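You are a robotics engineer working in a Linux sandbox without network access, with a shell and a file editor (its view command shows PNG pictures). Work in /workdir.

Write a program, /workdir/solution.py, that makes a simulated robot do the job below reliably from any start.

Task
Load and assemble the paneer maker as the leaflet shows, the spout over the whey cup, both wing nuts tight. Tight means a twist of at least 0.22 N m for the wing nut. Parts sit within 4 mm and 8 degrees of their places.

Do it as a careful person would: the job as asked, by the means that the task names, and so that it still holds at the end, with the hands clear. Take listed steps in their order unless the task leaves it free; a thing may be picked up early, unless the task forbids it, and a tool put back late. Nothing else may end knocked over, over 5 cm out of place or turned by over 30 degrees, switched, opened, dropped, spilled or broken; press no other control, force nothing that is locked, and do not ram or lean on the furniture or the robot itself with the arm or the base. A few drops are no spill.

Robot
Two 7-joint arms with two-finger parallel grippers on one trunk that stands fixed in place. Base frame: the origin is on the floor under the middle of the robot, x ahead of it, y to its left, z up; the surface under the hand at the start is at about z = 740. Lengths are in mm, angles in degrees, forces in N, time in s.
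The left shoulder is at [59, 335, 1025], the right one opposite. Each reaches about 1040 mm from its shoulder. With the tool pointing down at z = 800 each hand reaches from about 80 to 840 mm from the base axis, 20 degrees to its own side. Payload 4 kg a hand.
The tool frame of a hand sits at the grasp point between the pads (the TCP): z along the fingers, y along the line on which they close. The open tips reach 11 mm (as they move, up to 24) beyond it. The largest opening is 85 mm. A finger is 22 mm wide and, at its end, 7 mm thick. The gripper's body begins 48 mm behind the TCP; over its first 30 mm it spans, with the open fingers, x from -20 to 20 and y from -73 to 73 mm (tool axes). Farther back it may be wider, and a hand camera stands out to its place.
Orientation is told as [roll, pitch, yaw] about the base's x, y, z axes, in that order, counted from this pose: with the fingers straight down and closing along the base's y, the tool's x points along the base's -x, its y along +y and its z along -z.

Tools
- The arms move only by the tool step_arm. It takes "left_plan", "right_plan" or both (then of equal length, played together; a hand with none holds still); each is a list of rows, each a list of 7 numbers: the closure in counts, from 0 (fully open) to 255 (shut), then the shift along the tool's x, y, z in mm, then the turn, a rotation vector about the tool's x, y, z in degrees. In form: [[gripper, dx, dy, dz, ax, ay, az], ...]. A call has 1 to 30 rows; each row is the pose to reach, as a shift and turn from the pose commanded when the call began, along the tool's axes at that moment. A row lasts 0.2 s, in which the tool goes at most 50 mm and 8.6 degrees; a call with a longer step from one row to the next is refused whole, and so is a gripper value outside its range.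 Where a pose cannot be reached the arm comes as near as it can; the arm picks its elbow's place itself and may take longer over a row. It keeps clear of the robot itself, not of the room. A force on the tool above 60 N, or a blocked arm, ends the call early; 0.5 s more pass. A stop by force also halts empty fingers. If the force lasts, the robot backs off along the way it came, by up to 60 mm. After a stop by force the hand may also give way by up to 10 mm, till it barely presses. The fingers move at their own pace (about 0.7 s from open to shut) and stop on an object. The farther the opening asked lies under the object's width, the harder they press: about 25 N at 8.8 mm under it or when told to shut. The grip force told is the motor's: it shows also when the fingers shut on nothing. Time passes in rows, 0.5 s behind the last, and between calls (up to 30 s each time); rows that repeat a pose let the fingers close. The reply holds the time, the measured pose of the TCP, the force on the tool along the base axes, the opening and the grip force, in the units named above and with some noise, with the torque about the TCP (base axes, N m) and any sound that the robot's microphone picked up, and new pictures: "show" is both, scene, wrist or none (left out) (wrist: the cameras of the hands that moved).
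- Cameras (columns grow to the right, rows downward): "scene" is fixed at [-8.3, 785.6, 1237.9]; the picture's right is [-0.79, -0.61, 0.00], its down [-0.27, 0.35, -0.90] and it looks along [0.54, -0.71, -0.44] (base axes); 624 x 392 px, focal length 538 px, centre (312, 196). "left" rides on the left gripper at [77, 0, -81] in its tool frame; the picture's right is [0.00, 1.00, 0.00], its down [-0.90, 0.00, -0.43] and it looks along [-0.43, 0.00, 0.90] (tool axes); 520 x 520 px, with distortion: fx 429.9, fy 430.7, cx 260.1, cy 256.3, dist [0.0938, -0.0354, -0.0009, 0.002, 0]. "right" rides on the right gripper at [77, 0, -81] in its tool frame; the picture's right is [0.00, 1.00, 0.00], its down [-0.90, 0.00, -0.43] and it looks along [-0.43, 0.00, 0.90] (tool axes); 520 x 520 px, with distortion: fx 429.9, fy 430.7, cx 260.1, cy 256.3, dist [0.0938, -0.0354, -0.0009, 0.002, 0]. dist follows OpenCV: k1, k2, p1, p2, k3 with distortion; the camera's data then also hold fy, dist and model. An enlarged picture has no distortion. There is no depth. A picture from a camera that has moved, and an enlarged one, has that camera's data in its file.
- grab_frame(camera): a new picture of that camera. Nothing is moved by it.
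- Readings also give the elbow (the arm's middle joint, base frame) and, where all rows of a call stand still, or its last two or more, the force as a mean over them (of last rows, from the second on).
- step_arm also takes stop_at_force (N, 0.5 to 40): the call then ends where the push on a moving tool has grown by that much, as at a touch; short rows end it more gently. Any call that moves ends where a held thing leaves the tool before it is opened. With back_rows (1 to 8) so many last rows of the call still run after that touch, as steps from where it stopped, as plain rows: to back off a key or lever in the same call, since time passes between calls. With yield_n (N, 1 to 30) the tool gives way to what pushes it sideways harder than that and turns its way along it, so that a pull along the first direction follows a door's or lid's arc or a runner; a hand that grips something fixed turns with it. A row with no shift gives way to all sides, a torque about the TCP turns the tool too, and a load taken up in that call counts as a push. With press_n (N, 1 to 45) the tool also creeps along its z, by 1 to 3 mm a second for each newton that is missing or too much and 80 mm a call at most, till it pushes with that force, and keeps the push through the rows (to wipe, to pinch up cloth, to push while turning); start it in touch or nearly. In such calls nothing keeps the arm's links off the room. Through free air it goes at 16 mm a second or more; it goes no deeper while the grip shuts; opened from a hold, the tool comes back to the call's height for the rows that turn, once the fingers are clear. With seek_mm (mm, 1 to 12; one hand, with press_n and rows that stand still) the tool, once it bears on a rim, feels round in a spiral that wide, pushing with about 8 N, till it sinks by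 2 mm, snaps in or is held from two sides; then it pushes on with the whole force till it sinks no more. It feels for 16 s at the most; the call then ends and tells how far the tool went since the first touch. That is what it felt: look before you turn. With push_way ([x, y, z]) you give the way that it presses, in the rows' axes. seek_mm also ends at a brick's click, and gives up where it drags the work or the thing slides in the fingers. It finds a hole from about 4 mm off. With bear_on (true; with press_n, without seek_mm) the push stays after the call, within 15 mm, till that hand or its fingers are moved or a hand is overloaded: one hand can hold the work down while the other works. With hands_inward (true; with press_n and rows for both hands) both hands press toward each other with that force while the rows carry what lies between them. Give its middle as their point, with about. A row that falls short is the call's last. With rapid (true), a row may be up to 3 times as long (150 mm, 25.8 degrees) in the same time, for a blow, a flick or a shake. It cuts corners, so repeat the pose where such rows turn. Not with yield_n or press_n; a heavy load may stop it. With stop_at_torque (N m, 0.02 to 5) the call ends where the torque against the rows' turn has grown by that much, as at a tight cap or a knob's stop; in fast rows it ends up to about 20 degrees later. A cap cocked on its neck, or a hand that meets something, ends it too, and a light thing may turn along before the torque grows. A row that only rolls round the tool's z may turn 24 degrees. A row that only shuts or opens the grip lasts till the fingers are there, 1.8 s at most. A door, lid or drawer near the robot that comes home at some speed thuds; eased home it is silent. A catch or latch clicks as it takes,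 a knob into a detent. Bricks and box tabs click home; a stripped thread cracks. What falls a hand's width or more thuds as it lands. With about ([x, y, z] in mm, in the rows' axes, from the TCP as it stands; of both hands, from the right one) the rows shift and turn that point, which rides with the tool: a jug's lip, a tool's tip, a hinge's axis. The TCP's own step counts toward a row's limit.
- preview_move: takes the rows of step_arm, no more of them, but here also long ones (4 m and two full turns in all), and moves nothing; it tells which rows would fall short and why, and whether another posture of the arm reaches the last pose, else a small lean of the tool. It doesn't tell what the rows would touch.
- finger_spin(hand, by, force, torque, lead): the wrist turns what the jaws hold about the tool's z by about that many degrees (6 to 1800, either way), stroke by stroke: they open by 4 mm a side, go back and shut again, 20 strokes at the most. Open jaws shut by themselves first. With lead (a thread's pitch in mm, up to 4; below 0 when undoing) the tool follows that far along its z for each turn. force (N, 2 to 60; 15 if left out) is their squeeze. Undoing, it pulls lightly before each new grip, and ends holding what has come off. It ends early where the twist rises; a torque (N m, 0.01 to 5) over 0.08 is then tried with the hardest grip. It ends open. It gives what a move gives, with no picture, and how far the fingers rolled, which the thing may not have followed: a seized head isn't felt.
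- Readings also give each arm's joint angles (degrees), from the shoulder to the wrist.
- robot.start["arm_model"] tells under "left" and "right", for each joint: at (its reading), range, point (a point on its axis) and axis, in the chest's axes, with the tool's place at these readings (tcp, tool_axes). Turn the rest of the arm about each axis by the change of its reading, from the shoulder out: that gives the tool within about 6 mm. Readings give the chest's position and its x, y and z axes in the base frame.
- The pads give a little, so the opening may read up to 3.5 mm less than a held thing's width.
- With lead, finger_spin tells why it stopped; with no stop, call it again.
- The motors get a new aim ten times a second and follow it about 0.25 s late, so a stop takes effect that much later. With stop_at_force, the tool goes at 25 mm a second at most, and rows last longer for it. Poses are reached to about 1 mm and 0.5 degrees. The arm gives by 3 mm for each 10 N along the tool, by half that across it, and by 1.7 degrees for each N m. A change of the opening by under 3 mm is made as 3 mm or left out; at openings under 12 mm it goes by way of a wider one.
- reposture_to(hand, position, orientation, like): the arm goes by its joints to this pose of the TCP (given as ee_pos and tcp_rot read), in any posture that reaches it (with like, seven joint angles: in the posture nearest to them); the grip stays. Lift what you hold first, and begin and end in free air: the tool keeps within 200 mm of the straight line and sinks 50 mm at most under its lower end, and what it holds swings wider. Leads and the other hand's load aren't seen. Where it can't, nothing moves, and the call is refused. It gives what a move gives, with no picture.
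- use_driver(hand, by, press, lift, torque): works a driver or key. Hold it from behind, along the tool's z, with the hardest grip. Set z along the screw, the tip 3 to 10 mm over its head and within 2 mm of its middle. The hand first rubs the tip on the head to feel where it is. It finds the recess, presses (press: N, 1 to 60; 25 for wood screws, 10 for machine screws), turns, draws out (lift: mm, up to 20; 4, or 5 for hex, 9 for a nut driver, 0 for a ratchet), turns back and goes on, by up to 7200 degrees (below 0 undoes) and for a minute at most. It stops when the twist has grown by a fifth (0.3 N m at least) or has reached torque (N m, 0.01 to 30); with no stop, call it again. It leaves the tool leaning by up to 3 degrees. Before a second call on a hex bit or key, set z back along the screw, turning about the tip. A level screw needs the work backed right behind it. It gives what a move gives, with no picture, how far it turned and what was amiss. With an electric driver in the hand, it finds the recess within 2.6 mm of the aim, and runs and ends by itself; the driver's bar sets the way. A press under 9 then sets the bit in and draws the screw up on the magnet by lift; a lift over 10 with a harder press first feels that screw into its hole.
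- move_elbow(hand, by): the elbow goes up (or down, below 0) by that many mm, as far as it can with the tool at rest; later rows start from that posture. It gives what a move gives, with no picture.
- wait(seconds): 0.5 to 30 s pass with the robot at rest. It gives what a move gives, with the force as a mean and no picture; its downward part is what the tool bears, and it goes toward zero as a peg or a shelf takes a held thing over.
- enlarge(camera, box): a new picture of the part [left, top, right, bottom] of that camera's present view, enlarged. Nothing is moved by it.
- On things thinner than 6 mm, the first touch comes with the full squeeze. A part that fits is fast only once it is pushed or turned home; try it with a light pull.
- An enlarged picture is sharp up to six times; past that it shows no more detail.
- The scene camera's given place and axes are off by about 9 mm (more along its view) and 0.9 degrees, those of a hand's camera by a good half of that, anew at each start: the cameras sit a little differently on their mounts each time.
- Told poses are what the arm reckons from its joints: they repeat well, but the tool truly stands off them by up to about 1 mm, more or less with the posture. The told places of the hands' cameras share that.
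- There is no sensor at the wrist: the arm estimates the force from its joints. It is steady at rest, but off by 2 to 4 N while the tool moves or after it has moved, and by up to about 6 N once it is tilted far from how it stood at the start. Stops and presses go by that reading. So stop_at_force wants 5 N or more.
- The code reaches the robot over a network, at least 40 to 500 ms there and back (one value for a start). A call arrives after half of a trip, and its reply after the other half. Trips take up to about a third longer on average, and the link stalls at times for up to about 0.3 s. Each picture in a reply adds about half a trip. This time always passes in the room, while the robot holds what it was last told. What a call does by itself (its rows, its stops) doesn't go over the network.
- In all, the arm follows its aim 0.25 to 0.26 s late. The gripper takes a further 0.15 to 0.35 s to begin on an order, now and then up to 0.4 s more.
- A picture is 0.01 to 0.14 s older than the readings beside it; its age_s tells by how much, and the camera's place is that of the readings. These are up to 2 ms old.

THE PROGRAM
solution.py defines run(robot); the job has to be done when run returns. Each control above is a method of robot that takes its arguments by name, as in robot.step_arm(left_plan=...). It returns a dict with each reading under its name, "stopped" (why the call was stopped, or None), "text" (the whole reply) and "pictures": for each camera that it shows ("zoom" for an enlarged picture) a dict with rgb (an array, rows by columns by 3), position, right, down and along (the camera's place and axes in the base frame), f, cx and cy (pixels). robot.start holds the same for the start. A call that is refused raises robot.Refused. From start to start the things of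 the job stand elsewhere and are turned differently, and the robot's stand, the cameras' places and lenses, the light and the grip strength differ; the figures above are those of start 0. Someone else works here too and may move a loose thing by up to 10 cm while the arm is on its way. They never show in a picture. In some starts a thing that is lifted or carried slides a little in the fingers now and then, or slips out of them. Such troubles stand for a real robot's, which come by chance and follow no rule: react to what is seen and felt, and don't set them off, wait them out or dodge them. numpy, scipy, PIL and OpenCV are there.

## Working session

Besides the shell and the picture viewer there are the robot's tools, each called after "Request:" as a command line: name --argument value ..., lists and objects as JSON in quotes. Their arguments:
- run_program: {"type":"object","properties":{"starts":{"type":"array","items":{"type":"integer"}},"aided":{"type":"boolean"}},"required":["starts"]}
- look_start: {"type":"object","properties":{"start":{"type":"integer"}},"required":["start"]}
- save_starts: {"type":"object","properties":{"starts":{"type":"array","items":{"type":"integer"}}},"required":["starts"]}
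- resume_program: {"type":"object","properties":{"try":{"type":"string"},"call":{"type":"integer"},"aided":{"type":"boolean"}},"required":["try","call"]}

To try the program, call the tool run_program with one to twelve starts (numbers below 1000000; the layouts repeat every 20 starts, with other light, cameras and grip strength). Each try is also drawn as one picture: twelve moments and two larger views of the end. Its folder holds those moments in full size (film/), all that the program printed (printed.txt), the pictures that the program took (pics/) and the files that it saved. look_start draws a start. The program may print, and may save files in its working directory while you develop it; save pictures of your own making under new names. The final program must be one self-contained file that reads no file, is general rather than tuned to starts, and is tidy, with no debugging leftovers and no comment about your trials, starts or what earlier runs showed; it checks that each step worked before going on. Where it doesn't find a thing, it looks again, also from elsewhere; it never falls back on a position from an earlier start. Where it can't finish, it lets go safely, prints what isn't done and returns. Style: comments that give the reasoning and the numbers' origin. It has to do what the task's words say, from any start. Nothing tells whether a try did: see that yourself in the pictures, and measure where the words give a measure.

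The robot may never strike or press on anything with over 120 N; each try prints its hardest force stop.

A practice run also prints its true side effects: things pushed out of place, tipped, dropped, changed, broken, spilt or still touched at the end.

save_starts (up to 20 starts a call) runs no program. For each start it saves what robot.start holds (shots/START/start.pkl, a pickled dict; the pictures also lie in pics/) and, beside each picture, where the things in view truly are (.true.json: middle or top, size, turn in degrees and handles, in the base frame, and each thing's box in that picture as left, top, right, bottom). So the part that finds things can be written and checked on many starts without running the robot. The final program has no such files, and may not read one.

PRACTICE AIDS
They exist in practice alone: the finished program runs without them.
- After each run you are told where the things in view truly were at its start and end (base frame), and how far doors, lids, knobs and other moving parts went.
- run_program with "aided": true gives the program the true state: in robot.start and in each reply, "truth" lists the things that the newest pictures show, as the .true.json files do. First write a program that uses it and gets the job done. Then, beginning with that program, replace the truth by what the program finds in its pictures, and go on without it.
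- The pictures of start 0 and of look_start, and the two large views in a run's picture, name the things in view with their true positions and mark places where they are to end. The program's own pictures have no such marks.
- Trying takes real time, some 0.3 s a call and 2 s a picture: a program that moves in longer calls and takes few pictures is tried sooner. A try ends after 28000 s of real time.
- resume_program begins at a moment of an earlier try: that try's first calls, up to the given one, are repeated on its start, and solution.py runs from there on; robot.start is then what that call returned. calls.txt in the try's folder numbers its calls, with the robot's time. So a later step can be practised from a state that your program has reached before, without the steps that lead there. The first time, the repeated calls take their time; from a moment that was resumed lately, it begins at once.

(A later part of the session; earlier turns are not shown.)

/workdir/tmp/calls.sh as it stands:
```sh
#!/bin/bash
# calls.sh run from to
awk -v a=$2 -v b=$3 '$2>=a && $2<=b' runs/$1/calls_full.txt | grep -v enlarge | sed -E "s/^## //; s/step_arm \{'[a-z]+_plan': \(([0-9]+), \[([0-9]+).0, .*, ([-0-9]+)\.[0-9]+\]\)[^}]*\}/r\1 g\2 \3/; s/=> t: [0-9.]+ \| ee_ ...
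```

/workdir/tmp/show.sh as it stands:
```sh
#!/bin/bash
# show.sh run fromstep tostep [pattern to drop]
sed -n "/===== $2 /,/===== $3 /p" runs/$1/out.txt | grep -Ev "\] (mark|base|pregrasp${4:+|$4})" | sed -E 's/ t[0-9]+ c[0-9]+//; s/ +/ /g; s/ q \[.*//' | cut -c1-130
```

```bash
cd /workdir && cat src/70_job.py
```

```text
# ---------------------------------------------------------------- the job

ATTEMPTS, SEARCHES = 20, 3      # for one part; a search goes over the whole table
EASY = 14      # plans that cost more than this hold the part badly, or pass close by other things
SPOT = Shape(Tube(100, 0, 1))      # a patch of the table to look at


class Job:
    """The leaflet's steps, done by one arm at a time."""

    def __init__(self, robot):
        self.bench = Bench()
        self.workers = [Worker(robot, side, self.bench) for side in ("left", "right")]
        self.worker = self.workers[0]
        self.base_seen_by = None
        self.tight_nuts = 0
        self.drags = self.searches = 0      # that the present part has taken

    def engage(self, worker):
        if worker is not self.worker:
            self.worker.park()
            self.worker = worker
        return worker

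    def nearest_worker(self, point):
        return min(self.workers, key=lambda worker: length((point - worker.shoulder)[:2]) - 80 * (worker is self.worker))

    # -------- finding things

    def set_up(self):
        for worker in self.workers:
            worker.move(shift(0, 0, 1120 - worker.pose[2, 3]) @ worker.pose, 40)
            worker.reposture(worker.parking)
        points, views = [], []
        for worker in self.workers:
            points.append(calibrate(worker))
            views += self.overview(worker, 0)
        self.bench.leaflet = leaflet_from(np.vstack(points))
        self.bench.base = self.find_fixture(BASE, views)
        self.bench.boards = [self.find_fixture(kind, views) for kind in LAID_OUT]
        self.bench.place_wall()
        for board in self.bench.boards:
            self.survey(board.middle, LAID_OUT[board.shape], spilt=False)

    def overview(self, worker, aside):
        """Pictures of an arm's half of the table, from above all that stands there."""
        poses = [aimed_at(np.array([x + aside, worker.sign * (y - aside), TABLE]), (0, worker.sign * slant, -1), 450, 180)
                 for y, slant in ((120, 0), (380, 0.12)) for x in (640, 420)]
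        views = [worker.look() for pose in poses if worker.reposture(pose)]
        worker.reposture(worker.parking)
        return views

    def find_fixture(self, kind, views):
        """The base or a board in the overview, or else in new ones from other places."""
        def plausible(places):
            """A board lies beside the base, some 300 mm off. A table's corner with the floor beyond looks much like one."""
            return kind is BASE or np.abs(np.linalg.norm((places - self.bench.base.middle)[..., :2], axis=-1) - 310) < 130

        def under_eye(places, view):
            away = np.array([np.linalg.norm(places - other.eye, axis=1) for other in views])
            return (away[views.index(view)] < away.min(0) + 12) & plausible(places)

        for aside in (50, -50, 90, None):
            found = [thing for thing in sightings(kind, kind.rests, TABLE, views, self.bench.blockers(), under_eye)
                     if plausible(thing.middle)]
            trace("fixture", locals())
            if found and found[0].score > SEEN:
                return found[0]
            if aside:
                views = [view for worker in self.workers for view in self.overview(worker, aside)]
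        raise Setback(f"the {kind.name} is nowhere to be seen")

    def survey(self, middle, kinds, spilt):
        """Look for parts round a point of the table; if they may have been spilt, in any pose."""
        bench, worker = self.bench, self.engage(self.nearest_worker(middle))
        views = []
        for _ in worker.tour(Thing(SPOT, shift(*middle[:2], TABLE + BOARD_THICKNESS)), 440):
            views += [worker.look()] + (worker.look_in_quarters() if min(kind.radius for kind in kinds) < 25 else [])
        for index, board in enumerate(bench.boards):
            if length((board.middle - middle)[:2]) < 100:
                seen = checked(board, views, bench.blockers(), 6)
                bench.boards[index] = seen if seen.score > SEEN else board
        others = [bench.leaflet, bench.base, *bench.fitted.values()]
        found = []
        for kind, (height, bears) in itertools.product(kinds, bench.floors()[:None if spilt else 1]):
            found += sightings(kind, kind.rests + kind.spills * spilt, height, views, others,
                               lambda places, view: (np.abs(places - middle)[:, :2].max(1) < 210) & bears(places))
        bench.take_stock(found)
        trace("survey", locals())

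    def find(self, kind):
        """A loose part of this kind, first one that lies in the way on the base. A missing one is looked for
        where it was last; if none at all is known, the search widens."""
        def known(least):
            return [part for part in bench.loose if part.shape is kind and part.score > least]

        bench = self.bench
        last = [(doubt.middle, bench.wanted(kind)) for doubt in bench.doubts if doubt.shape is kind][-1:]
        own, other = (board.middle for board in sorted(bench.boards, key=lambda board: kind not in LAID_OUT[board.shape]))
        wider = [own, bench.base.middle, other, own + 150 * unit(own - other), other + 150 * unit(other - own),
                 own + 150 * EX, other + 150 * EX]
        for spot, enough in last + [(spot, 1) for spot in wider]:
            if len(known(SEEN)) < enough and all(length((spot - done)[:2]) > 70 for done in bench.searched):
                bench.searched.append(spot)
                self.survey(spot, [kind], spilt=True)
        if not known(GLIMPSED):
            bench.searched = []
            self.searches += 1
            raise Setback(f"no {kind.name} is to be seen")
        return max(known(GLIMPSED), key=lambda part: part.score + (part.gap([bench.base, *bench.fitted.values()]) < 2))

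    def examine(self, part):
        """Look closely at a loose part from two sides, and put it on record as seen."""
        bench, worker = self.bench, self.worker
        views = [worker.look([part], 18) for _ in worker.tour(part)]
        seen = right_way_up(recognise(part, views, bench.blockers(part)))
        trace("examine", locals())
        bench.loose.remove(part)
        sure = SEEN * (1.5 if part.shape is NUT else 1)      # other steel things can pass for half a nut
        if seen.score < sure or seen.gap(bench.firm) < -9 or seen.gap(bench.things()) > 5:
            raise Lost(f"the {part.shape.name} is not where it seemed to be", part)
        bench.loose.append(seen)
        return seen

    def measure_base(self, views=(), close=()):
        """Measure the base with the arm at work. It stands loose, so it may have shifted, a little or far."""
        bench, worker = self.bench, self.worker
        seen = checked(bench.base, views, bench.blockers(bench.base), 6)
        for distance in (300, 440):
            if seen.score > SEEN:
                break
            views = [worker.look() for _ in worker.tour(bench.base, distance)]
            seen = checked(bench.base, views, bench.blockers(bench.base), 10)
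            if seen.score <= SEEN:
                seen = best_of([seen, *sightings(BASE, BASE.rests, TABLE, views, [bench.leaflet], lambda places, view: True)])
        trace("base", locals())
        if seen.score <= SEEN:
            raise Setback("the base is nowhere to be seen")
        bench.move_base(seen)
        bench.move_base(checked(seen, views, bench.blockers(seen), 2.5))
        for place in (AT_RING, AT_PINS):
            mark = bench.marks.setdefault(place, Thing(place.kind, bench.goal(place)))
            others = bench.blockers(bench.base)
            for pair in filter(None, (close, views)):
                if all(view.shows(mark.skin, others).mean() > 0.6 for view in pair):
                    seen = fit(mark, pair, others, 2, (1, 1, 1, 0.01, 0.01, 0.01))
                    bench.marks[place] = seen if seen.score > SEEN else mark
                    trace("mark", locals())
                    break
        self.base_seen_by = worker

    # -------- fitting a part

    def plans(self, part, place, workers):
        """What to do with a part, the best first, and None where a way fails: take it to its place, else to a
        spot where it can be taken better, else get hold of it anyhow, else slide it free, which may tip it."""
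        def cheapest(planner, *details, some=workers):
            plans = [planner(worker, *details) for worker in some]
            return min(filter(None, plans), key=lambda plan: plan.cost + 1.5 * (plan.worker is not self.worker), default=None)

        def by_way_of(spots, grip):
            for spot in spots if hold(grip) else ():
                aside = cheapest(plan_transfer, part, grip, spot)
                laid = aside and Thing(kind, aside.release @ inverse(aside.style))
                onward = aside and cheapest(plan_transfer, laid, GRIPS[kind], place, some=self.workers)
                if onward and onward.cost < EASY:
                    return aside
            return None

        bench, kind = self.bench, part.shape
        hold = functools.cache(lambda grip: cheapest(plan_transfer, part, grip, None))
        near = (bench.goal(place)[:3, 3] + part.middle + self.nearest_worker(part.middle).parking[:3, 3]) / 3
        yield cheapest(plan_transfer, part, GRIPS[kind], place)
        yield by_way_of(bench.free_spots(part, near)[:24:4], GRIPS[kind])
        if kind is NUT:
            yield by_way_of(bench.edge_spots(part, near)[:24], SIDE_GRIPS[NUT][0])
        yield from map(hold, (*SIDE_GRIPS.get(kind, ()), GRIPS[kind]))
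        way = way_out(bench, part, place)
        if way is not None and self.drags < 4:
            yield cheapest(plan_drag, part, way)

    def fetch(self, place):
        """Take up a part for this place. Returns where it is to go next, if anywhere in particular."""
        part = self.find(place.kind)
        worker, workers = self.nearest_worker(part.middle), self.workers
        while True:
            # The arms' frames differ by a millimetre or two, so each goes by its own pictures.
            if self.engage(worker) is not self.base_seen_by:
                self.measure_base()
            part = self.examine(part)
            if self.bench.sits(place, part):
                self.bench.loose.remove(part)
                return self.bench.count_as_fitted(place, part)
            plan = next(filter(None, self.plans(part, place, workers)), None)
            if not plan:
                part.score /= 2      # its twin gets its turn first, which may make room
                raise Setback(f"there is no way to take the {part.shape.name}")
            trace("plan", locals())
            if plan.worker is worker:
                break
            worker, workers = plan.worker, [plan.worker]
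        if plan.grip:
            worker.pick(part, plan)
        else:
            self.drags += 1
            worker.drag(part, plan)
        self.bench.searched = []
        return plan.place

    def sight_goal(self, place, release):
        """With the held part over its place, measure both from where the hand stands, so that the errors of
        arm and camera cancel. Returns the goal, or None if the base is no longer there."""
        bench, worker = self.bench, self.worker
        guides, views = bench.guides(place), []
        for pose in worker.hover(place, release):
            worker.travel(pose)
            views.append(worker.look(worker.load(worker.pose) + guides, 8))
        view = views[-1]
        worker.measure_hold(view)
        if not guides:
            return place.pose
        spread = (1, 1, 1 if place.on_post else 0.3, 0.01, 0.01, 0.01)
        seen = [fit(guide, views, bench.blockers(bench.base), 2.5, spread) for guide in guides]
        moved = np.average([new.middle - old.middle for new, old in zip(seen, guides)], 0,
                           [(new.score + 1e-3) ** 2 * view.scale_at(new.middle) ** 4 for new in seen])
        trace("goal", locals())
        return shift(moved) @ bench.goal(place) if best_of(seen).score > GLIMPSED and length(moved) < 3 else None

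    def put(self, place):
        """Set the held part down at a place. Returns it as it was left."""
        worker = self.worker
        for again in range(3):
            release = plan_release(worker, worker.held, worker.grip, inverse(worker.held.pose), place)[1]
            if release is None:
                break
            goal = self.sight_goal(place, release)
            if goal is None and again:      # the guides are hidden, but the base has just been measured
                goal = self.bench.goal(place)
            if goal is not None:
                release = worker.lined_up(place, goal)
                if worker.leeway(release)[0] < -4 or crowding(worker, release, worker.held, worker.grip.width, 0.0) == np.inf:
                    continue
                part, = worker.load(release)
                try:
                    seated = worker.lower(release, place)
                except Lost:
                    seated = True      # from right over its place it has most likely fallen in; a look will tell
                if seated:
                    worker.let_go(place.entry + LOOK_HEIGHT + 10)
                    self.bench.loose.append(part)
                    return part
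            self.measure_base()
        raise Setback(f"the {place.kind.name} does not go into its place")

    def put_aside(self):
        """Lay the held part on a free spot: upright if the hand can, else as it hangs, from as low as can be."""
        bench, worker = self.bench, self.worker
        part, = worker.load(worker.pose)
        near = (worker.pose + worker.parking)[:3, 3] / 2
        for lying in [None] + [shift(0, 0, fall) @ as_it_lies(part) for fall in (0, 4, 10, 20, 40)]:
            for spot in bench.free_spots(part, near, lying)[:60:2]:
                if plan_release(worker, worker.held, worker.grip, inverse(worker.held.pose), spot)[1] is not None:
                    return self.put(spot)
        raise Setback("there is no free spot on the boards")

    def inspect(self, place, part):
        """See that a part sits at its place, and count it as fitted if so."""
        bench, worker = self.bench, self.worker
        for _ in range(3):
            wide, close = zip(*[(worker.look(), worker.look([part, *bench.guides(place)], 10)) for _ in worker.tour(part)])
            self.measure_base(wide, close)
            seen = right_way_up(recognise(part, close, bench.blockers(part)))
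            trace("inspect", locals())
            if bench.sits(place, seen):
                bench.loose.remove(part)
                bench.count_as_fitted(place, seen)
                return
        raise Setback(f"the {part.shape.name} does not sit right")

    def fit_part(self, place):
        self.drags = self.searches = 0
        for _ in range(ATTEMPTS):
            try:
                if self.worker.held:
                    self.put_aside()
                target = self.fetch(place)
                part = target and self.put(target)
                if target is place:
                    self.inspect(place, part)
            except Setback as why:
                print(f"Trying again: {why}.")
                if isinstance(why, Lost):
                    self.bench.doubts.append(why.part)
            if place in self.bench.fitted:
                return
            if self.searches == SEARCHES:
                break
        raise Setback(f"the {place.kind.name} could not be fitted")

    def tighten(self, place):
        bench = self.bench
        for _ in range(3):
            try:
                worker = self.engage(min(self.workers, key=lambda one: length(bench.fitted[place].middle - one.shoulder)))
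                self.measure_base()
                nut = bench.fitted[place]
                nut = recognise(nut, [worker.look([nut], 10) for _ in worker.tour(nut)], bench.blockers(nut))
                bench.fitted[place] = screw_down(worker, nut)
                self.tight_nuts += 1
                return
            except Setback as why:
                print(f"Trying again: {why}.")
        raise Setback("a wing nut could not be tightened")

    def do(self):
        self.set_up()
        for place in PLACES:
            trace("step", locals())
            self.fit_part(place)
        trace("step", dict(self=self, place=None))
        for place in PLACES[-2:]:
            self.tighten(place)

    def undone(self):
        return ([f"fitting a {place.kind.name}" for place in PLACES if place not in self.bench.fitted]
                + ["tightening a wing nut"] * (NUT.count - self.tight_nuts))

    def clear_hands(self):
        """Lay down what is still held, and draw the hand back."""
        try:
            if self.worker.held:
                self.put_aside()
            self.worker.park()
        except Setback as why:
            print(f"The hand is not drawn back, as {why}.")


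def run(robot):
    job = Job(robot)
    try:
        job.do()
        print("The paneer maker is loaded and assembled, and both wing nuts are tight.")
    except Setback as why:
        print(f"Stopped, as {why}. Not done: {', '.join(job.undone())}.")
    job.clear_hands()
```

```bash
cd /workdir && cat tmp/ck.py && python3 tmp/ck.py 042 043 | cut -c1-220
```

```text
import re,glob,sys
for d in sorted(sum((glob.glob('/workdir/runs/'+a+'*') for a in sys.argv[1:]),[])):
    C={}
    for l in open(d+'/calls_full.txt'):
        m=re.search(r"^## (\d+) .*_plan': \(\d+, \[(\d+).*gripper_width: ([\d.]+).*gripper_force: ([-\d.]+)",l)
        if m: C[int(m[1])]=(m[2],float(m[3]),float(m[4]),'held thing' in l)
    out=[]
    for l in open(d+'/out.txt'):
        m=re.search(r'examine (.*?) s=.*tilt (\d+)',l)
        if m: kind,tilt=m[1],m[2]
        m=re.search(r'^\[(\d+) .*grip left',l)
        if m and 'curd' in kind:
            n=int(m[1]);s='t%s w%.1f'%(tilt,C[n][1])
            for i in sorted(x for x in C if x>=n):
                if C[i][0]!=C[n][0]: break
                s+=' %.1f%s'%(C[i][2],'!'*C[i][3])
            out.append(s)
    print(d.split('start')[1],' | '.join(out))
134 t0 w47.9 2.6 0.1! 0.0 | t0 w47.6 2.3 2.0 2.2 2.1 2.0 1.9 | t0 w47.6 2.7 1.9 1.9 2.0 2.4 1.7
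175 t0 w47.2 2.3 1.9 1.4 1.3 2.3 1.9 | t0 w47.6 1.8 1.5 1.8 1.8 2.1
203 t0 w46.7 2.3 2.1 2.0 1.8 1.8 2.2 | t14 w47.7 2.6 1.8 1.7 1.8 1.6 1.9
205 t0 w47.2 2.5 1.5 2.0 1.7 2.0 1.8 | t3 w46.7 2.1 1.4 1.4 2.1 1.7 2.0
207 t0 w47.5 2.6 2.3 2.1 2.5 2.6 2.1 | t15 w47.2 3.1 2.7 2.6 2.9 2.1 2.7
212 
216 t4 w47.3 2.1 1.9 2.2 1.8 1.7 | t3 w47.3 2.1 2.5 1.6 1.7 1.6 1.7
217 t0 w47.1 3.0 2.6 2.9 2.5 3.0 2.2 | t14 w47.1 3.2 2.9 3.3 2.5 2.7 3.1
218 t0 w47.1 6.2! 0.0! 0.0 | t0 w43.7 15.7 8.0! 0.0! 0.1 | t2 w46.5 2.3 1.7 2.3 1.5 2.6 | t0 w47.1 1.9 2.1 2.3 2.1 1.9 2.7
219 t17 w47.7 1.8! 2.3 2.3 2.1 1.9 2.1 | t0 w47.2 2.5 1.6 1.9 2.4 1.7
212 t0 w47.2 2.6 2.0 2.1 2.2 2.0 1.8 | t3 w47.2 1.9 1.9 1.8 2.1 1.8 1.4
220 t0 w47.2 3.0 3.0 2.9 2.8 2.9 | t0 w47.2 2.7 2.2 2.2 1.9 2.6
221 t0 w47.5 1.8 1.3! 1.5 2.0 1.7 2.4 | t4 w47.5 3.1 2.7 2.5 2.1 3.2
222 t0 w46.4 3.5 2.2 2.0 2.1 2.6 | t15 w47.2 1.9 1.5 2.3 1.6 1.5 1.3
224 t0 w47.1 2.0 1.6 1.7 1.7 2.0 1.3 | t11 w47.6 2.3 1.7 2.0 2.2 2.4
226 t0 w45.6 19.4 6.1! 2.1 1.8 1.5 2.0 | t15 w47.6 2.7 2.6 2.7 2.5 1.5! 1.8 2.0 1.8 1.2 1.6
228 t0 w47.1 2.3 2.1 2.1 2.1 2.4 | t0 w47.1 2.1 1.3 2.1 1.9 1.9 1.5
229 t0 w45.6 9.3 0.0! 0.0 | t0 w47.2 2.4 2.0 2.0 1.9 1.2 2.1 | t0 w43.5 2.9 2.4 2.9 2.8 2.8
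230 t20 w47.3 2.1 2.9 2.2 2.6 1.8 2.5 | t0 w46.9 3.2 2.8 3.0 2.7 2.8
231 t0 w44.4 4.9 4.8 5.0 4.8 4.7 | t23 w47.2 2.2 3.1 2.5 2.9 2.0 2.9 2.4
233 t0 w47.2 2.1 1.7 2.4! 2.1 1.9 1.6 2.3 | t2 w47.2 2.4 2.5 2.3 2.6 2.2
235 
```

```bash
cd /workdir && grep -E "^## 17[1-4] " -A3 runs/043_start226/calls_full.txt | cut -c1-900; tmp/show.sh 043_start226 3 4 | cut -c1-200 | head -40
```

```text
## 171 step_arm {'right_plan': (15, [65.0, -0.1, 0.099, 42.095, -0.074, -0.111, -0.075]), 'stop_at_force': 7.0} => t: 385.7 | ee_pos: [667.4, 62.6, 774.4] | tcp_rot: [-0.1, 9.7, -150.0] | wrist_force: [0.2, -1.1, 0.1] | ft_torque: [0.0, -0.08, 0.01] | gripper_width: 64.1 | gripper_force: 0.0 | joint angles: [25.3, 67.2, -23.2, 47.1, 25.3, 59.6, -14.3]
## 172 step_arm {'right_plan': (1, [116.0, 0.0, 0.0, 0.0, 0.0, 0.0, 0.0])} => t: 387.7 | ee_pos: [667.3, 62.6, 774.1] | tcp_rot: [-0.1, 9.7, -150.0] | wrist_force: [0.0, -1.6, 0.9] | mean force: [0.24, -1.43, 0.84] | ft_torque: [0.05, -0.12, 0.09] | gripper_width: 45.6 | gripper_force: 19.4 | joint angles: [25.3, 67.3, -23.1, 47.2, 25.3, 59.6, -14.4]
## 173 step_arm {'right_plan': (6, [116.0, 7.14, -0.047, -41.389, -0.0, -0.0, 0.0])} => t: 388.4 | ee_pos: [667.3, 62.7, 779.6] | tcp_rot: [-0.1, 9.7, -150.0] | wrist_force: [0.9, -1.6, 0.0] | ft_torque: [0.19, 0.03, -0.01] | gripper_width: 48.7 | gripper_force: 6.1 | joint angles: [25.3, 66.8, -23.2, 47.1, 25.2, 60.0, -14.3] | stopped in row 1 (right hand): the held thing left the tool; the commanded pose is now the measured one
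## 174 step_arm {'right_plan': (21, [116.0, -44.456, 187.921, -81.144, 5.235, -0.054, -30.728])} => t: 393.5 | ee_pos: [711.1, -129.3, 851.5] | tcp_rot: [-0.2, 9.9, -119.1] | wrist_force: [-0.4, -1.6, -0.3] | ft_torque: [0.1, -0.15, -0.01] | gripper_width: 47.3 | gripper_force: 2.1 | joint angles: [1.8, 59.8, -32.5, 52.7, 22.8, 66.0, 34.8]
## 175 enlarge {'camera': 'right', 'box': [80, 191, 374, 485]} => 1.79 times; it has an f, cx and cy of its own
## 176 step_arm {'right_plan': (13, [116.0, -16.476, -9.011, -8.103, 13.455, 14.123, -43.787])} => t: 397.4 | ee_pos: [694.5, -140.6, 857.1] | tcp_rot: [-0.2, 24.8, -73.2] | wrist_force: [-0.5, -1.1, -2.5] | ft_torque: [0.38, -0.26, -0.23] | gripper_width: 47.3 | gripper_force: 1.8 | joint angles: [-7.7, 69.5, -49.7, 41.4, 21.1, 80.4, 87.8]
## 177 enlarge {'camera': 'right', 'box': [113, 178, 393, 458]} => 1.88 times; it has an f, cx and cy of its own
[154] step ===== 3 cake of curd
[158] examine cake of curd s=0.67 [668.8 63.1 757. ] tilt 0 moved [0. 0.11 1.16] gap -0.7
[158] plan right cost 0.6 direct H [-1.69 0. 24.43] lean 10 tilts 10 10 sweep 6.0
[167] examine cake of curd s=0.63 [669.5 63.6 757.6] tilt 0 moved [0.7 0.49 0.54] gap -0.2
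[167] plan right cost 0.6 direct H [-1.69 0. 24.43] lean 10 tilts 10 10 sweep 6.0
[172] grip left 0.0 w 45.6 g 19.4 miss [-0.21 0.08 -0.05] F [ 0. -1.6 0.9]
[175] hold cake of curd s=0.60 d [-0.67 0.05 6.77] r [ -0.05 -15.16 0.53]
[175] goal s= 0.89 d(tool) [-0.52 0.07 -0.05]
[177] hold cake of curd s=0.49 d [-0.06 -0. -0.01] r [-0. 0.09 0. ]
[177] goal s= 0.91 d(tool) [-0.3 0.1 -0.23]
[179] lower (0, 0) left 0.0 of 4 miss [0.27 0.38 0.61] F [ 1.2 -3.2 1.8] 
[188] inspect cake of curd s=0.57 off [ 0.8 -0.96 -0.15] tilt 0.0
[188] step ===== 4 drain disc
```

```bash
cd /workdir && cat tmp/row.py; ls runs/043_start226 | head -80 | tr '\n' ' '; echo; tmp/show.sh 042_start218 3 4 | cut -c1-160 | head -40; tmp/show.sh 043_start229 3 4 | cut -c1-160 | head -30; tmp/show.sh 043_start231 3 4 | cut -c1-160 | head -12
```

```text
import sys,cv2,numpy as np,glob
H,W=int(sys.argv[1]),int(sys.argv[2]);rows=[[]]
for a in sys.argv[3:]:
    r,n,*w=a.split(':');f=sorted(glob.glob('/workdir/runs/%s/d%04d_%s*.jpg'%(r.replace('_','_start'),int(n),w[0] if w else '')))[-1];i=cv2.imread(f);i=cv2.resize(i,(round(i.shape[1]*H/i.shape[0]),H),interpolation=cv2.INTER_AREA)[:,:W]
    if sum(x.shape[1] for x in rows[-1])+i.shape[1]>W: rows.append([])
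    rows[-1].append(i)
cv2.imwrite('/workdir/tmp/m.png',np.vstack([cv2.copyMakeBorder(np.hstack(r),0,0,0,W-sum(x.shape[1] for x in r),0) for r in rows]))
calls.txt calls_full.txt d0062_survey.jpg d0075_survey.jpg d0079_base.jpg d0083_examine.jpg d0086_pregrasp.jpg d0091_goal.jpg d0091_hold.jpg d0102_base.jpg d0102_inspect.jpg d0107_base.jpg d0111_examine.jpg d0114_pregrasp.jpg d0120_goal.jpg d0120_hold.jpg d0131_base.jpg d0131_inspect.jpg d0135_examine.jpg d0138_pregrasp.jpg d0143_goal.jpg d0143_hold.jpg d0154_base.jpg d0154_inspect.jpg d0158_examine.jpg d0163_base.jpg d0167_examine.jpg d0170_pregrasp.jpg d0175_goal.jpg d0175_hold.jpg d0177_goal.jpg d0177_hold.jpg d0188_base.jpg d0188_inspect.jpg d0193_base.jpg d0197_examine.jpg d0202_base.jpg d0206_examine.jpg d0209_pregrasp.jpg d0214_goal.jpg d0214_hold.jpg d0225_base.jpg d0225_inspect.jpg d0230_base.jpg d0234_examine.jpg d0237_pregrasp.jpg d0243_goal.jpg d0243_hold.jpg d0248_base.jpg d0250_goal.jpg d0250_hold.jpg d0261_base.jpg d0261_inspect.jpg d0265_examine.jpg d0268_pregrasp.jpg d0273_goal.jpg d0273_hold.jpg d0285_base.jpg d0285_inspect.jpg d0289_examine.jpg d0292_pregrasp.jpg d0298_goal.jpg d0298_hold.jpg d0309_base.jpg d0309_inspect.jpg d0314_base.jpg d0318_examine.jpg d0321_pregrasp.jpg d0328_goal.jpg d0328_hold.jpg d0346_base.jpg d0350_goal.jpg d0350_hold.jpg d0363_base.jpg d0363_inspect.jpg d0367_examine.jpg d0370_pregrasp.jpg d0377_goal.jpg d0377_hold.jpg d0390_base.jpg 
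[173] step ===== 3 cake of curd
[177] examine cake of curd s=0.57 [642.6 272.5 757.4] tilt 0 moved [0.45 0.3 0.55] gap -0.3
[177] plan left cost 0.8 direct H [-1.69 0. 24.43] lean 10 tilts 10 10 sweep 6.0
[182] grip left 0.0 w 47.1 g 6.2 miss [ 0.3 -0.14 -0.02] F [-0.5 2.5 2.1]
Trying again: the cake of curd is not in the fingers.
[188] survey [642. 273. 788.]
 cake of curd s=0.71 [651.8 190.8 757.1] tilt 2 gap -1.7
 cake of curd s=0.37 [641.8 272.9 756.6] tilt 1 gap -1.6
[192] examine cake of curd s=0.55 [652. 190.9 757.3] tilt 0 moved [0.22 0.12 0.19] gap -0.4
[192] plan left cost 0.8 direct H [-1.69 0. 24.43] lean 10 tilts 10 10 sweep 6.0
[197] grip left 0.0 w 43.7 g 15.7 miss [-0.77 -0.11 0.98] F [ 1.2 -1.3 2.8]
Trying again: the cake of curd is not in the fingers.
[204] survey [652. 191. 854.]
 cake of curd s=0.42 [641.6 273. 756. ] tilt 4 gap -3.5
 cake of curd s=0.41 [651.8 189.9 757. ] tilt 2 gap -1.4
[208] examine cake of curd s=0.50 [642. 273.1 757.1] tilt 2 moved [0.37 0.11 1.12] gap -1.5
[208] plan left cost 0.7 direct H [-1.69 0. 24.43] lean 10 tilts 9 10 sweep 6.0
[213] grip left 0.0 w 46.5 g 2.3 miss [ 0.25 -0.34 0.88] F [-0.4 0.7 5.6]
[216] hold cake of curd s=0.46 d [ 0.21 -0.19 0.01] r [-0.05 1.05 0.07]
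[216] goal s= 0.90 d(tool) [-0.24 -0.09 0. ]
[218] lower (0, 0) left 0.0 of 4 miss [ 0.19 -0.11 0.36] F [-0.7 1.5 1.5] 
[227] inspect cake of curd s=0.51 off [ 0.05 -0.09 -0.37] tilt 0.0
[227] step ===== 4 drain disc
[156] step ===== 3 cake of curd
[160] examine cake of curd s=0.66 [566.7 225.7 757.8] tilt 0 moved [ 0.38 -0.31 0.79] gap 0.1
[160] plan left cost 0.4 direct H [-0. 0. 24.57] lean 0 tilts 0 0 sweep 6.0
[165] grip left 0.0 w 45.6 g 9.3 miss [0.51 0.35 0.94] F [ 0.8 -0.8 4.4]
Trying again: the cake of curd is not in the fingers.
[171] survey [567. 225. 777.]
 cake of curd s=0.72 [496.7 300.2 756.8] tilt 3 gap -2.5
 cake of curd s=0.36 [566.1 226. 756.7] tilt 4 gap -3.0
[175] examine cake of curd s=0.54 [496.6 300. 757.7] tilt 0 moved [-0.06 -0.23 0.93] gap -0.1
[175] plan left cost 0.6 direct H [-0. 0. 24.57] lean 0 tilts 0 0 sweep 6.0
[180] grip left 0.0 w 47.2 g 2.4 miss [ 0.4 -0.24 -0.19] F [-0.1 0.4 4.6]
[184] hold cake of curd s=0.52 d [-0.24 0.07 0.02] r [-0.02 1.42 -0.02]
[184] goal s= 0.85 d(tool) [-0.37 -0.27 0.07]
[186] lower (0, 0) left 0.0 of 4 miss [-0.07 -0.51 0.23] F [ 0.4 -1.4 2.8] 
[195] inspect cake of curd s=0.62 off [0.1 0.51 0.47] tilt 0.0
[195] step ===== 4 drain disc
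[156] step ===== 3 cake of curd
[160] examine cake of curd s=0.59 [497.1 275.1 757.3] tilt 0 moved [-0.16 0.2 0.77] gap -0.5
[160] plan left cost 0.4 direct H [-0. 0. 24.57] lean 0 tilts 0 0 sweep 6.0
[166] grip left 0.0 w 44.4 g 4.9 miss [-0.27 -0.19 0.71] F [-2.1 -1.1 3.7]
[169] hold cake of curd s=0.48 d [-0.47 -0.02 -0.02] r [0.07 0.46 0.01]
[169] goal s= 0.87 d(tool) [-0.51 0.43 -0.03]
[171] lower (0, 0) left 0.0 of 4 miss [ 0.34 -0.02 0.63] F [-0.1 0.2 1.7] 
[180] inspect cake of curd s=0.59 off [-0.08 -0.68 -0.37] tilt 0.0
[180] step ===== 4 drain disc
```

```bash
cd /workdir && python3 tmp/row.py 330 1400 043_226:170 043_226:175:hold 042_218:180 042_218:195 042_218:208 043_229:163 043_231:164 043_231:169:hold 2>&1; ls runs/043_start229 | grep -E "d0(19|2[0-4])" | tr '\n' ' '; tmp/calls.sh 042_start218 181 184; tmp/calls.sh 042_start218 196 200; tmp/calls.sh 043_start229 164 167; tmp/calls.sh 043_start231 163 168
```

```text
Traceback (most recent call last):
  File "/workdir/tmp/row.py", line 4, in <module>
    r,n,*w=a.split(':');f=sorted(glob.glob('/workdir/runs/%s/d%04d_%s*.jpg'%(r.replace('_','_start'),int(n),w[0] if w else '')))[-1];i=cv2.imread(f);i=cv2.resize(i,(round(i.shape[1]*H/i.shape[0]),H),interpolation=cv2.INTER_AREA)[:,:W]
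                          ~~~~~~~~~~~~~~~~~~~~~~~~~~~~~~~~~~~~~~~~~~~~~~~~~~~~~~~~~~~~~~~~~~~~~~~~~~~~~~~~~~~~~~~~~~~~~~~~~~~~~~^^^^
IndexError: list index out of range
d0195_base.jpg d0195_inspect.jpg d0199_examine.jpg d0202_pregrasp.jpg d0207_goal.jpg d0207_hold.jpg d0218_base.jpg d0218_inspect.jpg d0222_examine.jpg d0225_pregrasp.jpg d0231_goal.jpg d0231_hold.jpg d0242_base.jpg d0242_inspect.jpg d0246_examine.jpg d0249_pregrasp.jpg 181 r14 g65 0  [640.7 273.1 773.9] F [0.9 1.3 2.1] T [-0.14 0.36 0.15] w 63.2 g 0.0 
182 r1 g116 0  [640.4 273.2 774.1] F [-0.5 2.5 2.1] T [-0.34 0.07 0.18] w 47.1 g 6.2 stopped in row 1 (left hand) the held thing l
183 r6 g116 0  [640.3 273.5 805.1] F [-0.9 1.6 -1.0] T [-0.21 0.12 0.05] w 46.8 g 0.0 stopped in row 5 (left hand) the held thing 
184 r11 g116 14  [612.4 174.2 1069.9] F [0.4 1.1 0.4] T [-0.04 0.27 0.06] w 46.8 g 0.0 
196 r13 g65 -0  [649.5 192.3 773.9] F [0.3 0.7 1.0] T [0.16 0.23 0.12] w 63.2 g 0.1 
197 r1 g116 0  [649.1 192.3 775.0] F [1.2 -1.3 2.8] T [0.54 0.51 0.15] w 43.7 g 15.7 
198 r6 g116 0  [648.9 192.5 784.2] F [1.7 -0.7 -0.7] T [0.14 0.38 0.03] w 48.4 g 8.0 stopped in row 2 (left hand) the held thing l
199 r16 g116 11  [649.0 192.9 872.1] F [1.5 0.4 0.8] T [0.06 0.31 0.0] w 46.8 g 0.0 stopped in row 4 (left hand) the held thing le
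200 r9 g116 1  [621.5 92.5 1070.5] F [1.0 0.6 3.1] T [-0.14 0.41 0.07] w 46.8 g 0.1 
164 r14 g65 -0  [566.9 226.1 774.4] F [1.2 -0.7 2.3] T [0.04 0.14 -0.05] w 64.0 g 0.0 
165 r1 g116 0  [567.1 226.1 775.3] F [0.8 -0.8 4.4] T [0.11 0.11 -0.05] w 45.6 g 9.3 
166 r6 g116 0  [567.1 225.2 794.7] F [0.0 -1.0 0.5] T [-0.05 -0.02 -0.01] w 46.4 g 0.0 stopped in row 3 (left hand) the held thing
167 r11 g116 -10  [648.5 225.2 1076.2] F [1.4 -0.5 0.7] T [-0.01 0.17 -0.01] w 46.4 g 0.0 
164 r14 g65 0  [497.0 275.1 774.0] F [-0.3 1.0 0.7] T [-0.13 -0.11 -0.1] w 64.0 g 0.1 
165 r1 g116 0  [496.6 275.2 773.9] F [-0.3 -1.0 2.2] T [0.15 -0.05 0.02] w 50.0 g 0.0 stopped in row 1 (left hand) the held thing 
166 r1 g125 0  [496.8 275.0 774.8] F [-2.1 -1.1 3.7] T [0.19 -0.25 0.05] w 44.4 g 4.9 
167 r6 g125 0  [496.3 274.7 816.4] F [-0.6 0.5 0.9] T [-0.17 0.0 -0.06] w 44.4 g 4.8 
168 r23 g125 -17  [533.3 -26.5 852.2] F [0.9 0.7 1.6] T [-0.06 0.04 -0.14] w 44.4 g 5.0 
```

View /workdir/tmp/m.png

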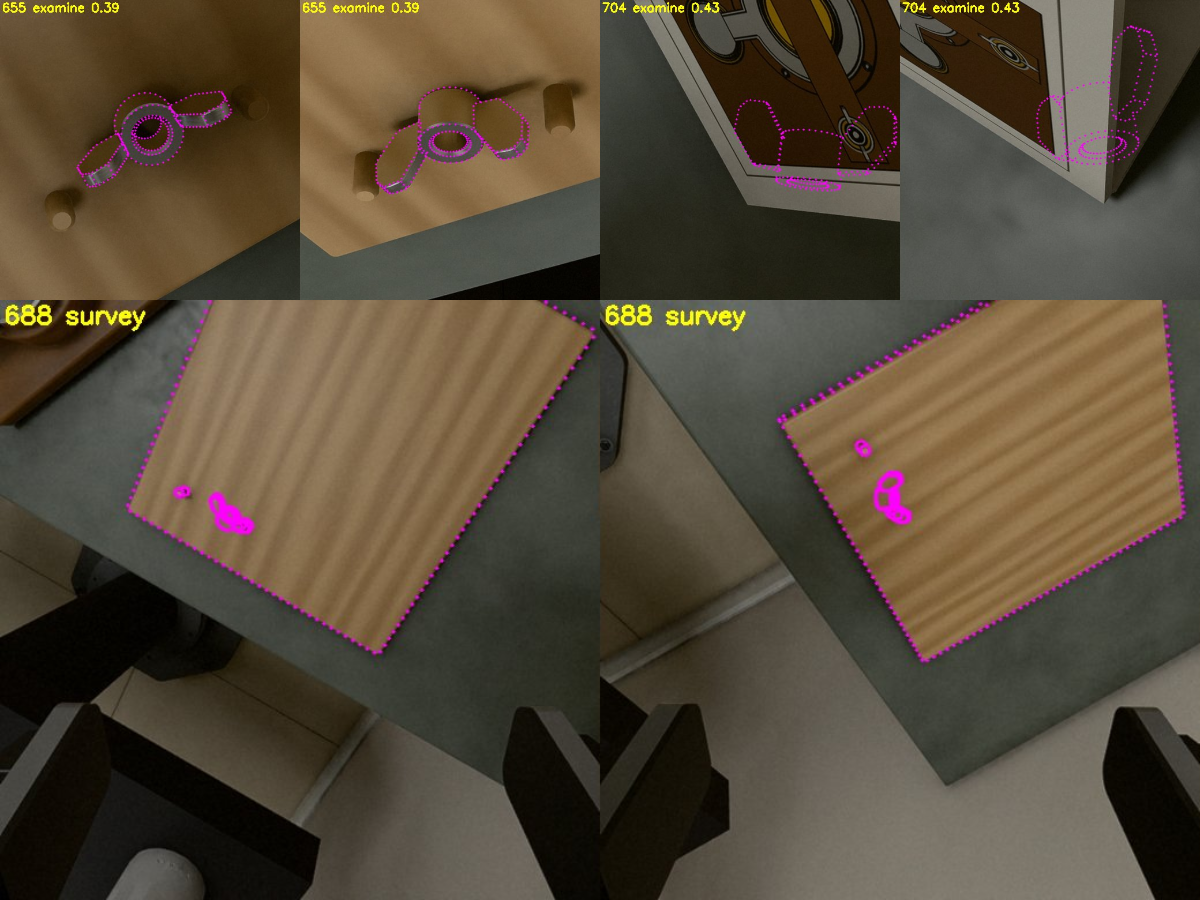

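```bash
cd /workdir; for r in 043_start226 042_start218 043_start229 043_start231; do ls runs/$r | grep -E "d0(1[6-9]|2[01]).*(pregrasp|hold|examine)" | tr '\n' ' '; echo; done; python3 tmp/row.py 330 1400 043_226:170 043_226:175:hold 042_218:180 042_218:195 042_218:208 043_229:163 043_231:169:hold && echo ok
```

```text
d0167_examine.jpg d0170_pregrasp.jpg d0175_hold.jpg d0177_hold.jpg d0197_examine.jpg d0206_examine.jpg d0209_pregrasp.jpg d0214_hold.jpg 
d0162_hold.jpg d0177_examine.jpg d0180_pregrasp.jpg d0192_examine.jpg d0195_pregrasp.jpg d0208_examine.jpg d0211_pregrasp.jpg d0216_hold.jpg 
d0160_examine.jpg d0163_pregrasp.jpg d0175_examine.jpg d0178_pregrasp.jpg d0184_hold.jpg d0199_examine.jpg d0202_pregrasp.jpg d0207_hold.jpg 
d0160_examine.jpg d0163_pregrasp.jpg d0169_hold.jpg d0184_examine.jpg d0187_pregrasp.jpg d0192_examine.jpg d0200_examine.jpg d0203_pregrasp.jpg d0209_hold.jpg 
ok
```

View /workdir/tmp/m.png

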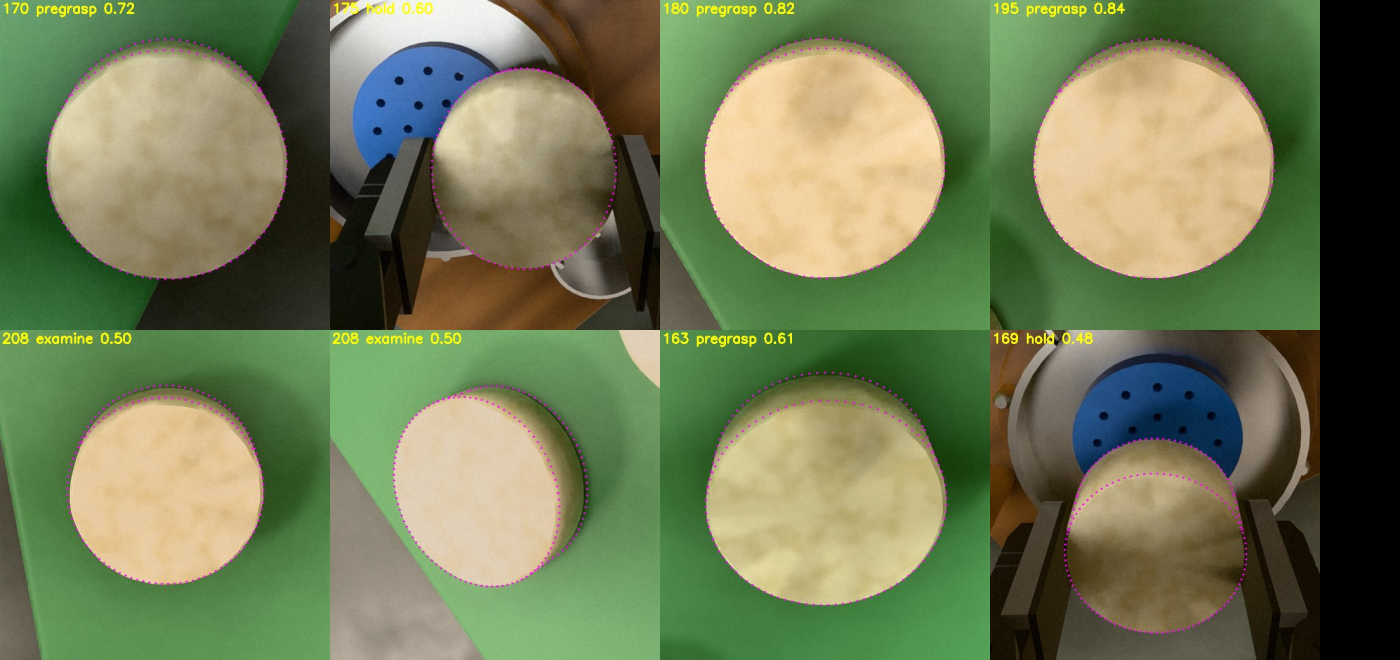

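```bash
cd /workdir && cp solution.py tmp/solution_043.py && grep -n "def tip_reach" -A8 src/*.py; grep -rhiE "dent|crush|spoil|squash" runs/*/printed.txt | sort | uniq -c | head -5
cat > solution.py <<'EOF'
import numpy as np
def run(robot):
    side = 'left'
    def go(w, dz=0.0, n=1, **o):
        c = float(round(255*(1-w/85.2)))
        r = robot.step_arm(**{side+'_plan': [[c, 0, 0, dz*(i+1)/n, 0, 0, 0] for i in range(n)]}, **o)
        return r
    def s(r):
        return '%.1f/%.1f%s z%.1f' % (r[side+'_gripper_width'], r[side+'_gripper_force'], '!' if r['stopped'] else '', r[side+'_ee_pos'][2])
    for name, steps in (('one', [46.6]), ('two', [54, 46.6]), ('three', [53, 49.8, 46.6]), ('one', [46.6])):
        print(name)
        for k in range(6):
            out = [s(go(w)) for w in steps]
            out.append('wait ' + s(robot.wait(seconds=0.5)))
            go(63.6)
            print('  ', ' | '.join(out))
    go(63.6, -2.0)
    print('higher')
    for k in range(6):
        out = [s(go(46.6)), s(robot.wait(seconds=0.5))]
        go(63.6)
        print('  ', ' | '.join(out))
    go(63.6, -60, 4)
EOF
```

```text
src/05_shapes.py:213:def tip_reach(opening):
src/05_shapes.py-214-    """How far the tips stand beyond the TCP: the fingers swing on 57 mm links."""
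src/05_shapes.py-215-    return np.sqrt(57.15 ** 2 - (opening / 2 - 5.5) ** 2) - 32.85
src/05_shapes.py-216-
src/05_shapes.py-217-
src/05_shapes.py-218-def finger_pair(piece, opening, sweep=0.0):
src/05_shapes.py-219-    half_width, outline = piece
src/05_shapes.py-220-    pose = shift(0, opening / 2, tip_reach(opening)) @ turn(90 * EZ) @ turn(-90 * EX)
src/05_shapes.py-221-    return [Prism([(out + sweep * (out > 0), back) for out, back in outline], -half_width, half_width,
```

Request:
resume_program --try "042_start218" --call 181

```text
start 218: the program ran to its end; ended at 521 s after 110 calls; force stops 0; side effects: none; picture: runs/044_start218/film.png
truly, at the start (base frame, mm): paneer maker base middle [661.0, -63.0, 846.0], turned -1.0 degrees; drip dish middle [776.0, 313.0, 758.0], turned -164.0 degrees; whey cup middle [641.0, -433.0, 762.0], turned -92.0 degrees; drain disc middle [542.0, 229.0, 754.0], turned -112.0 degrees; cake of curd middle [643.0, 272.0, 758.0], turned -83.0 degrees; drain disc middle [520.0, 111.0, 750.0], turned 132.0 degrees; cake of curd middle [652.0, 191.0, 758.0], turned -83.0 degrees; cheese hoop middle [792.0, 147.0, 781.0], turned -52.0 degrees; follower middle [622.0, 105.0, 768.0], turned -83.0 degrees; press bar middle [799.0, -447.0, 756.0], turned 54.0 degrees; spring seat middle [801.0, -283.0, 752.0], turned 54.0 degrees; press spring middle [526.0, -442.0, 765.0], turned -172.0 degrees; thick washer middle [683.0, -279.0, 752.0], turned -92.0 degrees; spring seat middle [618.0, -293.0, 754.0], turned -123.0 degrees; press spring middle [525.0, -321.0, 765.0], turned -107.0 degrees; thick washer middle [677.0, -367.0, 752.0], turned -107.0 degrees
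truly, at the end (base frame, mm): paneer maker base middle [661.0, -63.0, 846.0], turned -1.0 degrees; drip dish middle [662.0, -49.0, 798.0], turned -1.0 degrees; whey cup middle [660.0, -122.0, 774.0], turned -15.0 degrees; drain disc middle [661.0, -38.0, 798.0], turned -157.0 degrees; cake of curd middle [650.0, 269.0, 758.0], turned -80.0 degrees; drain disc middle [519.0, 111.0, 749.0], turned 132.0 degrees; cake of curd middle [652.0, 191.0, 758.0], turned -83.0 degrees; cheese hoop middle [792.0, 147.0, 781.0], turned -52.0 degrees; follower middle [622.0, 105.0, 768.0], turned -83.0 degrees; press bar middle [799.0, -447.0, 756.0], turned 54.0 degrees; thick washer middle [683.0, -279.0, 752.0], turned -92.0 degrees; spring seat middle [618.0, -293.0, 754.0], turned -123.0 degrees; press spring middle [525.0, -321.0, 765.0], turned -107.0 degrees; thick washer middle [677.0, -367.0, 752.0], turned -107.0 degrees; wing nut middle [538.0, -375.0, 758.0], turned 10.0 degrees; wing nut middle [540.0, -287.0, 758.0], turned 170.0 degrees
one
   47.1/6.1! z774.3 | wait 47.7/0.5 z773.8
   45.3/19.0 z774.4 | wait 47.7/1.8 z773.7
   45.6/18.2 z774.8 | wait 46.8/5.4 z774.3
   47.1/2.7 z775.0 | wait 47.1/2.2 z775.0
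   47.7/1.7! z773.7 | wait 42.8/14.0 z774.3
   47.7/2.3! z773.4 | wait 47.1/1.6 z773.5
two
   53.9/0.0 z773.5 | 46.8/3.6 z774.0 | wait 46.5/2.0 z774.1
   54.2/0.1 z773.2 | 46.8/3.6 z773.7 | wait 46.5/2.0 z773.8
   54.2/0.0 z773.8 | 49.6/1.2! z772.9 | wait 47.1/1.8 z773.4
   53.9/0.0 z773.3 | 47.7/1.0! z773.1 | wait 56.4/0.1 z773.3
   53.9/0.1 z773.3 | 47.1/2.8 z773.7 | wait 46.8/1.5 z773.8
   53.9/0.1 z772.8 | 47.7/1.3! z772.9 | wait 46.5/1.8 z773.1
three
   53.6/0.1 z773.1 | 49.9/1.3 z773.3 | 47.1/2.0! z773.2 | wait 47.1/1.9 z773.2
   53.3/0.1 z773.3 | 50.5/0.6 z773.3 | 47.1/1.3 z773.6 | wait 47.1/1.3 z773.6
   52.7/0.1 z773.6 | 50.5/0.7 z773.6 | 53.9/0.0 z772.5 | wait 42.5/13.8 z774.1
   53.3/0.1 z773.2 | 50.5/0.3 z773.2 | 47.7/2.2! z773.3 | wait 56.4/0.1 z772.4
   53.3/0.0 z773.4 | 49.9/1.1 z773.5 | 45.6/4.0 z774.1 | wait 45.3/3.1 z774.2
   53.3/0.1 z773.0 | 50.5/0.4 z773.0 | 47.1/1.7 z773.4 | wait 47.1/1.3 z773.4
one
   46.8/3.7 z773.8 | wait 46.5/2.2 z773.6
   46.8/3.0 z773.3 | wait 46.5/2.4 z773.4
   47.1/2.7 z774.0 | wait 47.1/1.9 z773.3
   56.4/0.1! z772.6 | wait 41.9/0.0 z774.0
   47.1/2.5 z773.2 | wait 47.1/1.9 z773.2
   47.7/6.3! z773.2 | wait 56.1/0.0 z772.9
higher
   47.7/1.3! z774.8 | 56.4/0.0 z775.0
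   44.0/16.7 z775.6 | 47.1/4.3 z774.9
   56.4/0.0! z774.8 | 41.5/11.8 z775.9
   47.1/2.3 z775.2 | 47.1/1.4 z775.2
   53.3/1.3! z774.5 | 47.1/0.3 z774.5
   44.3/18.9 z775.0 | 47.7/1.3 z774.1
```

```bash
cd /workdir && cat > solution.py <<'EOF'
import numpy as np
def run(robot):
    side = 'left'
    def go(w, dz=0.0, n=1, **o):
        c = float(round(255*(1-w/85.2)))
        r = robot.step_arm(**{side+'_plan': [[c, 0, 0, dz*(i+1)/n, 0, 0, 0] for i in range(n)]}, **o)
        return r
    def s(r):
        return '%.1f/%.1f%s' % (r[side+'_gripper_width'], r[side+'_gripper_force'], '!' if r['stopped'] else '')
    for w in (44.6, 43.3, 45.6, 48):
        print(w)
        for k in range(6):
            out = [s(go(w))] + [s(robot.wait(seconds=0.5)) for _ in range(3)]
            go(63.6)
            print('  ', ' | '.join(out))
    go(63.6, -60, 4)
EOF
```

```text
(no output)
```

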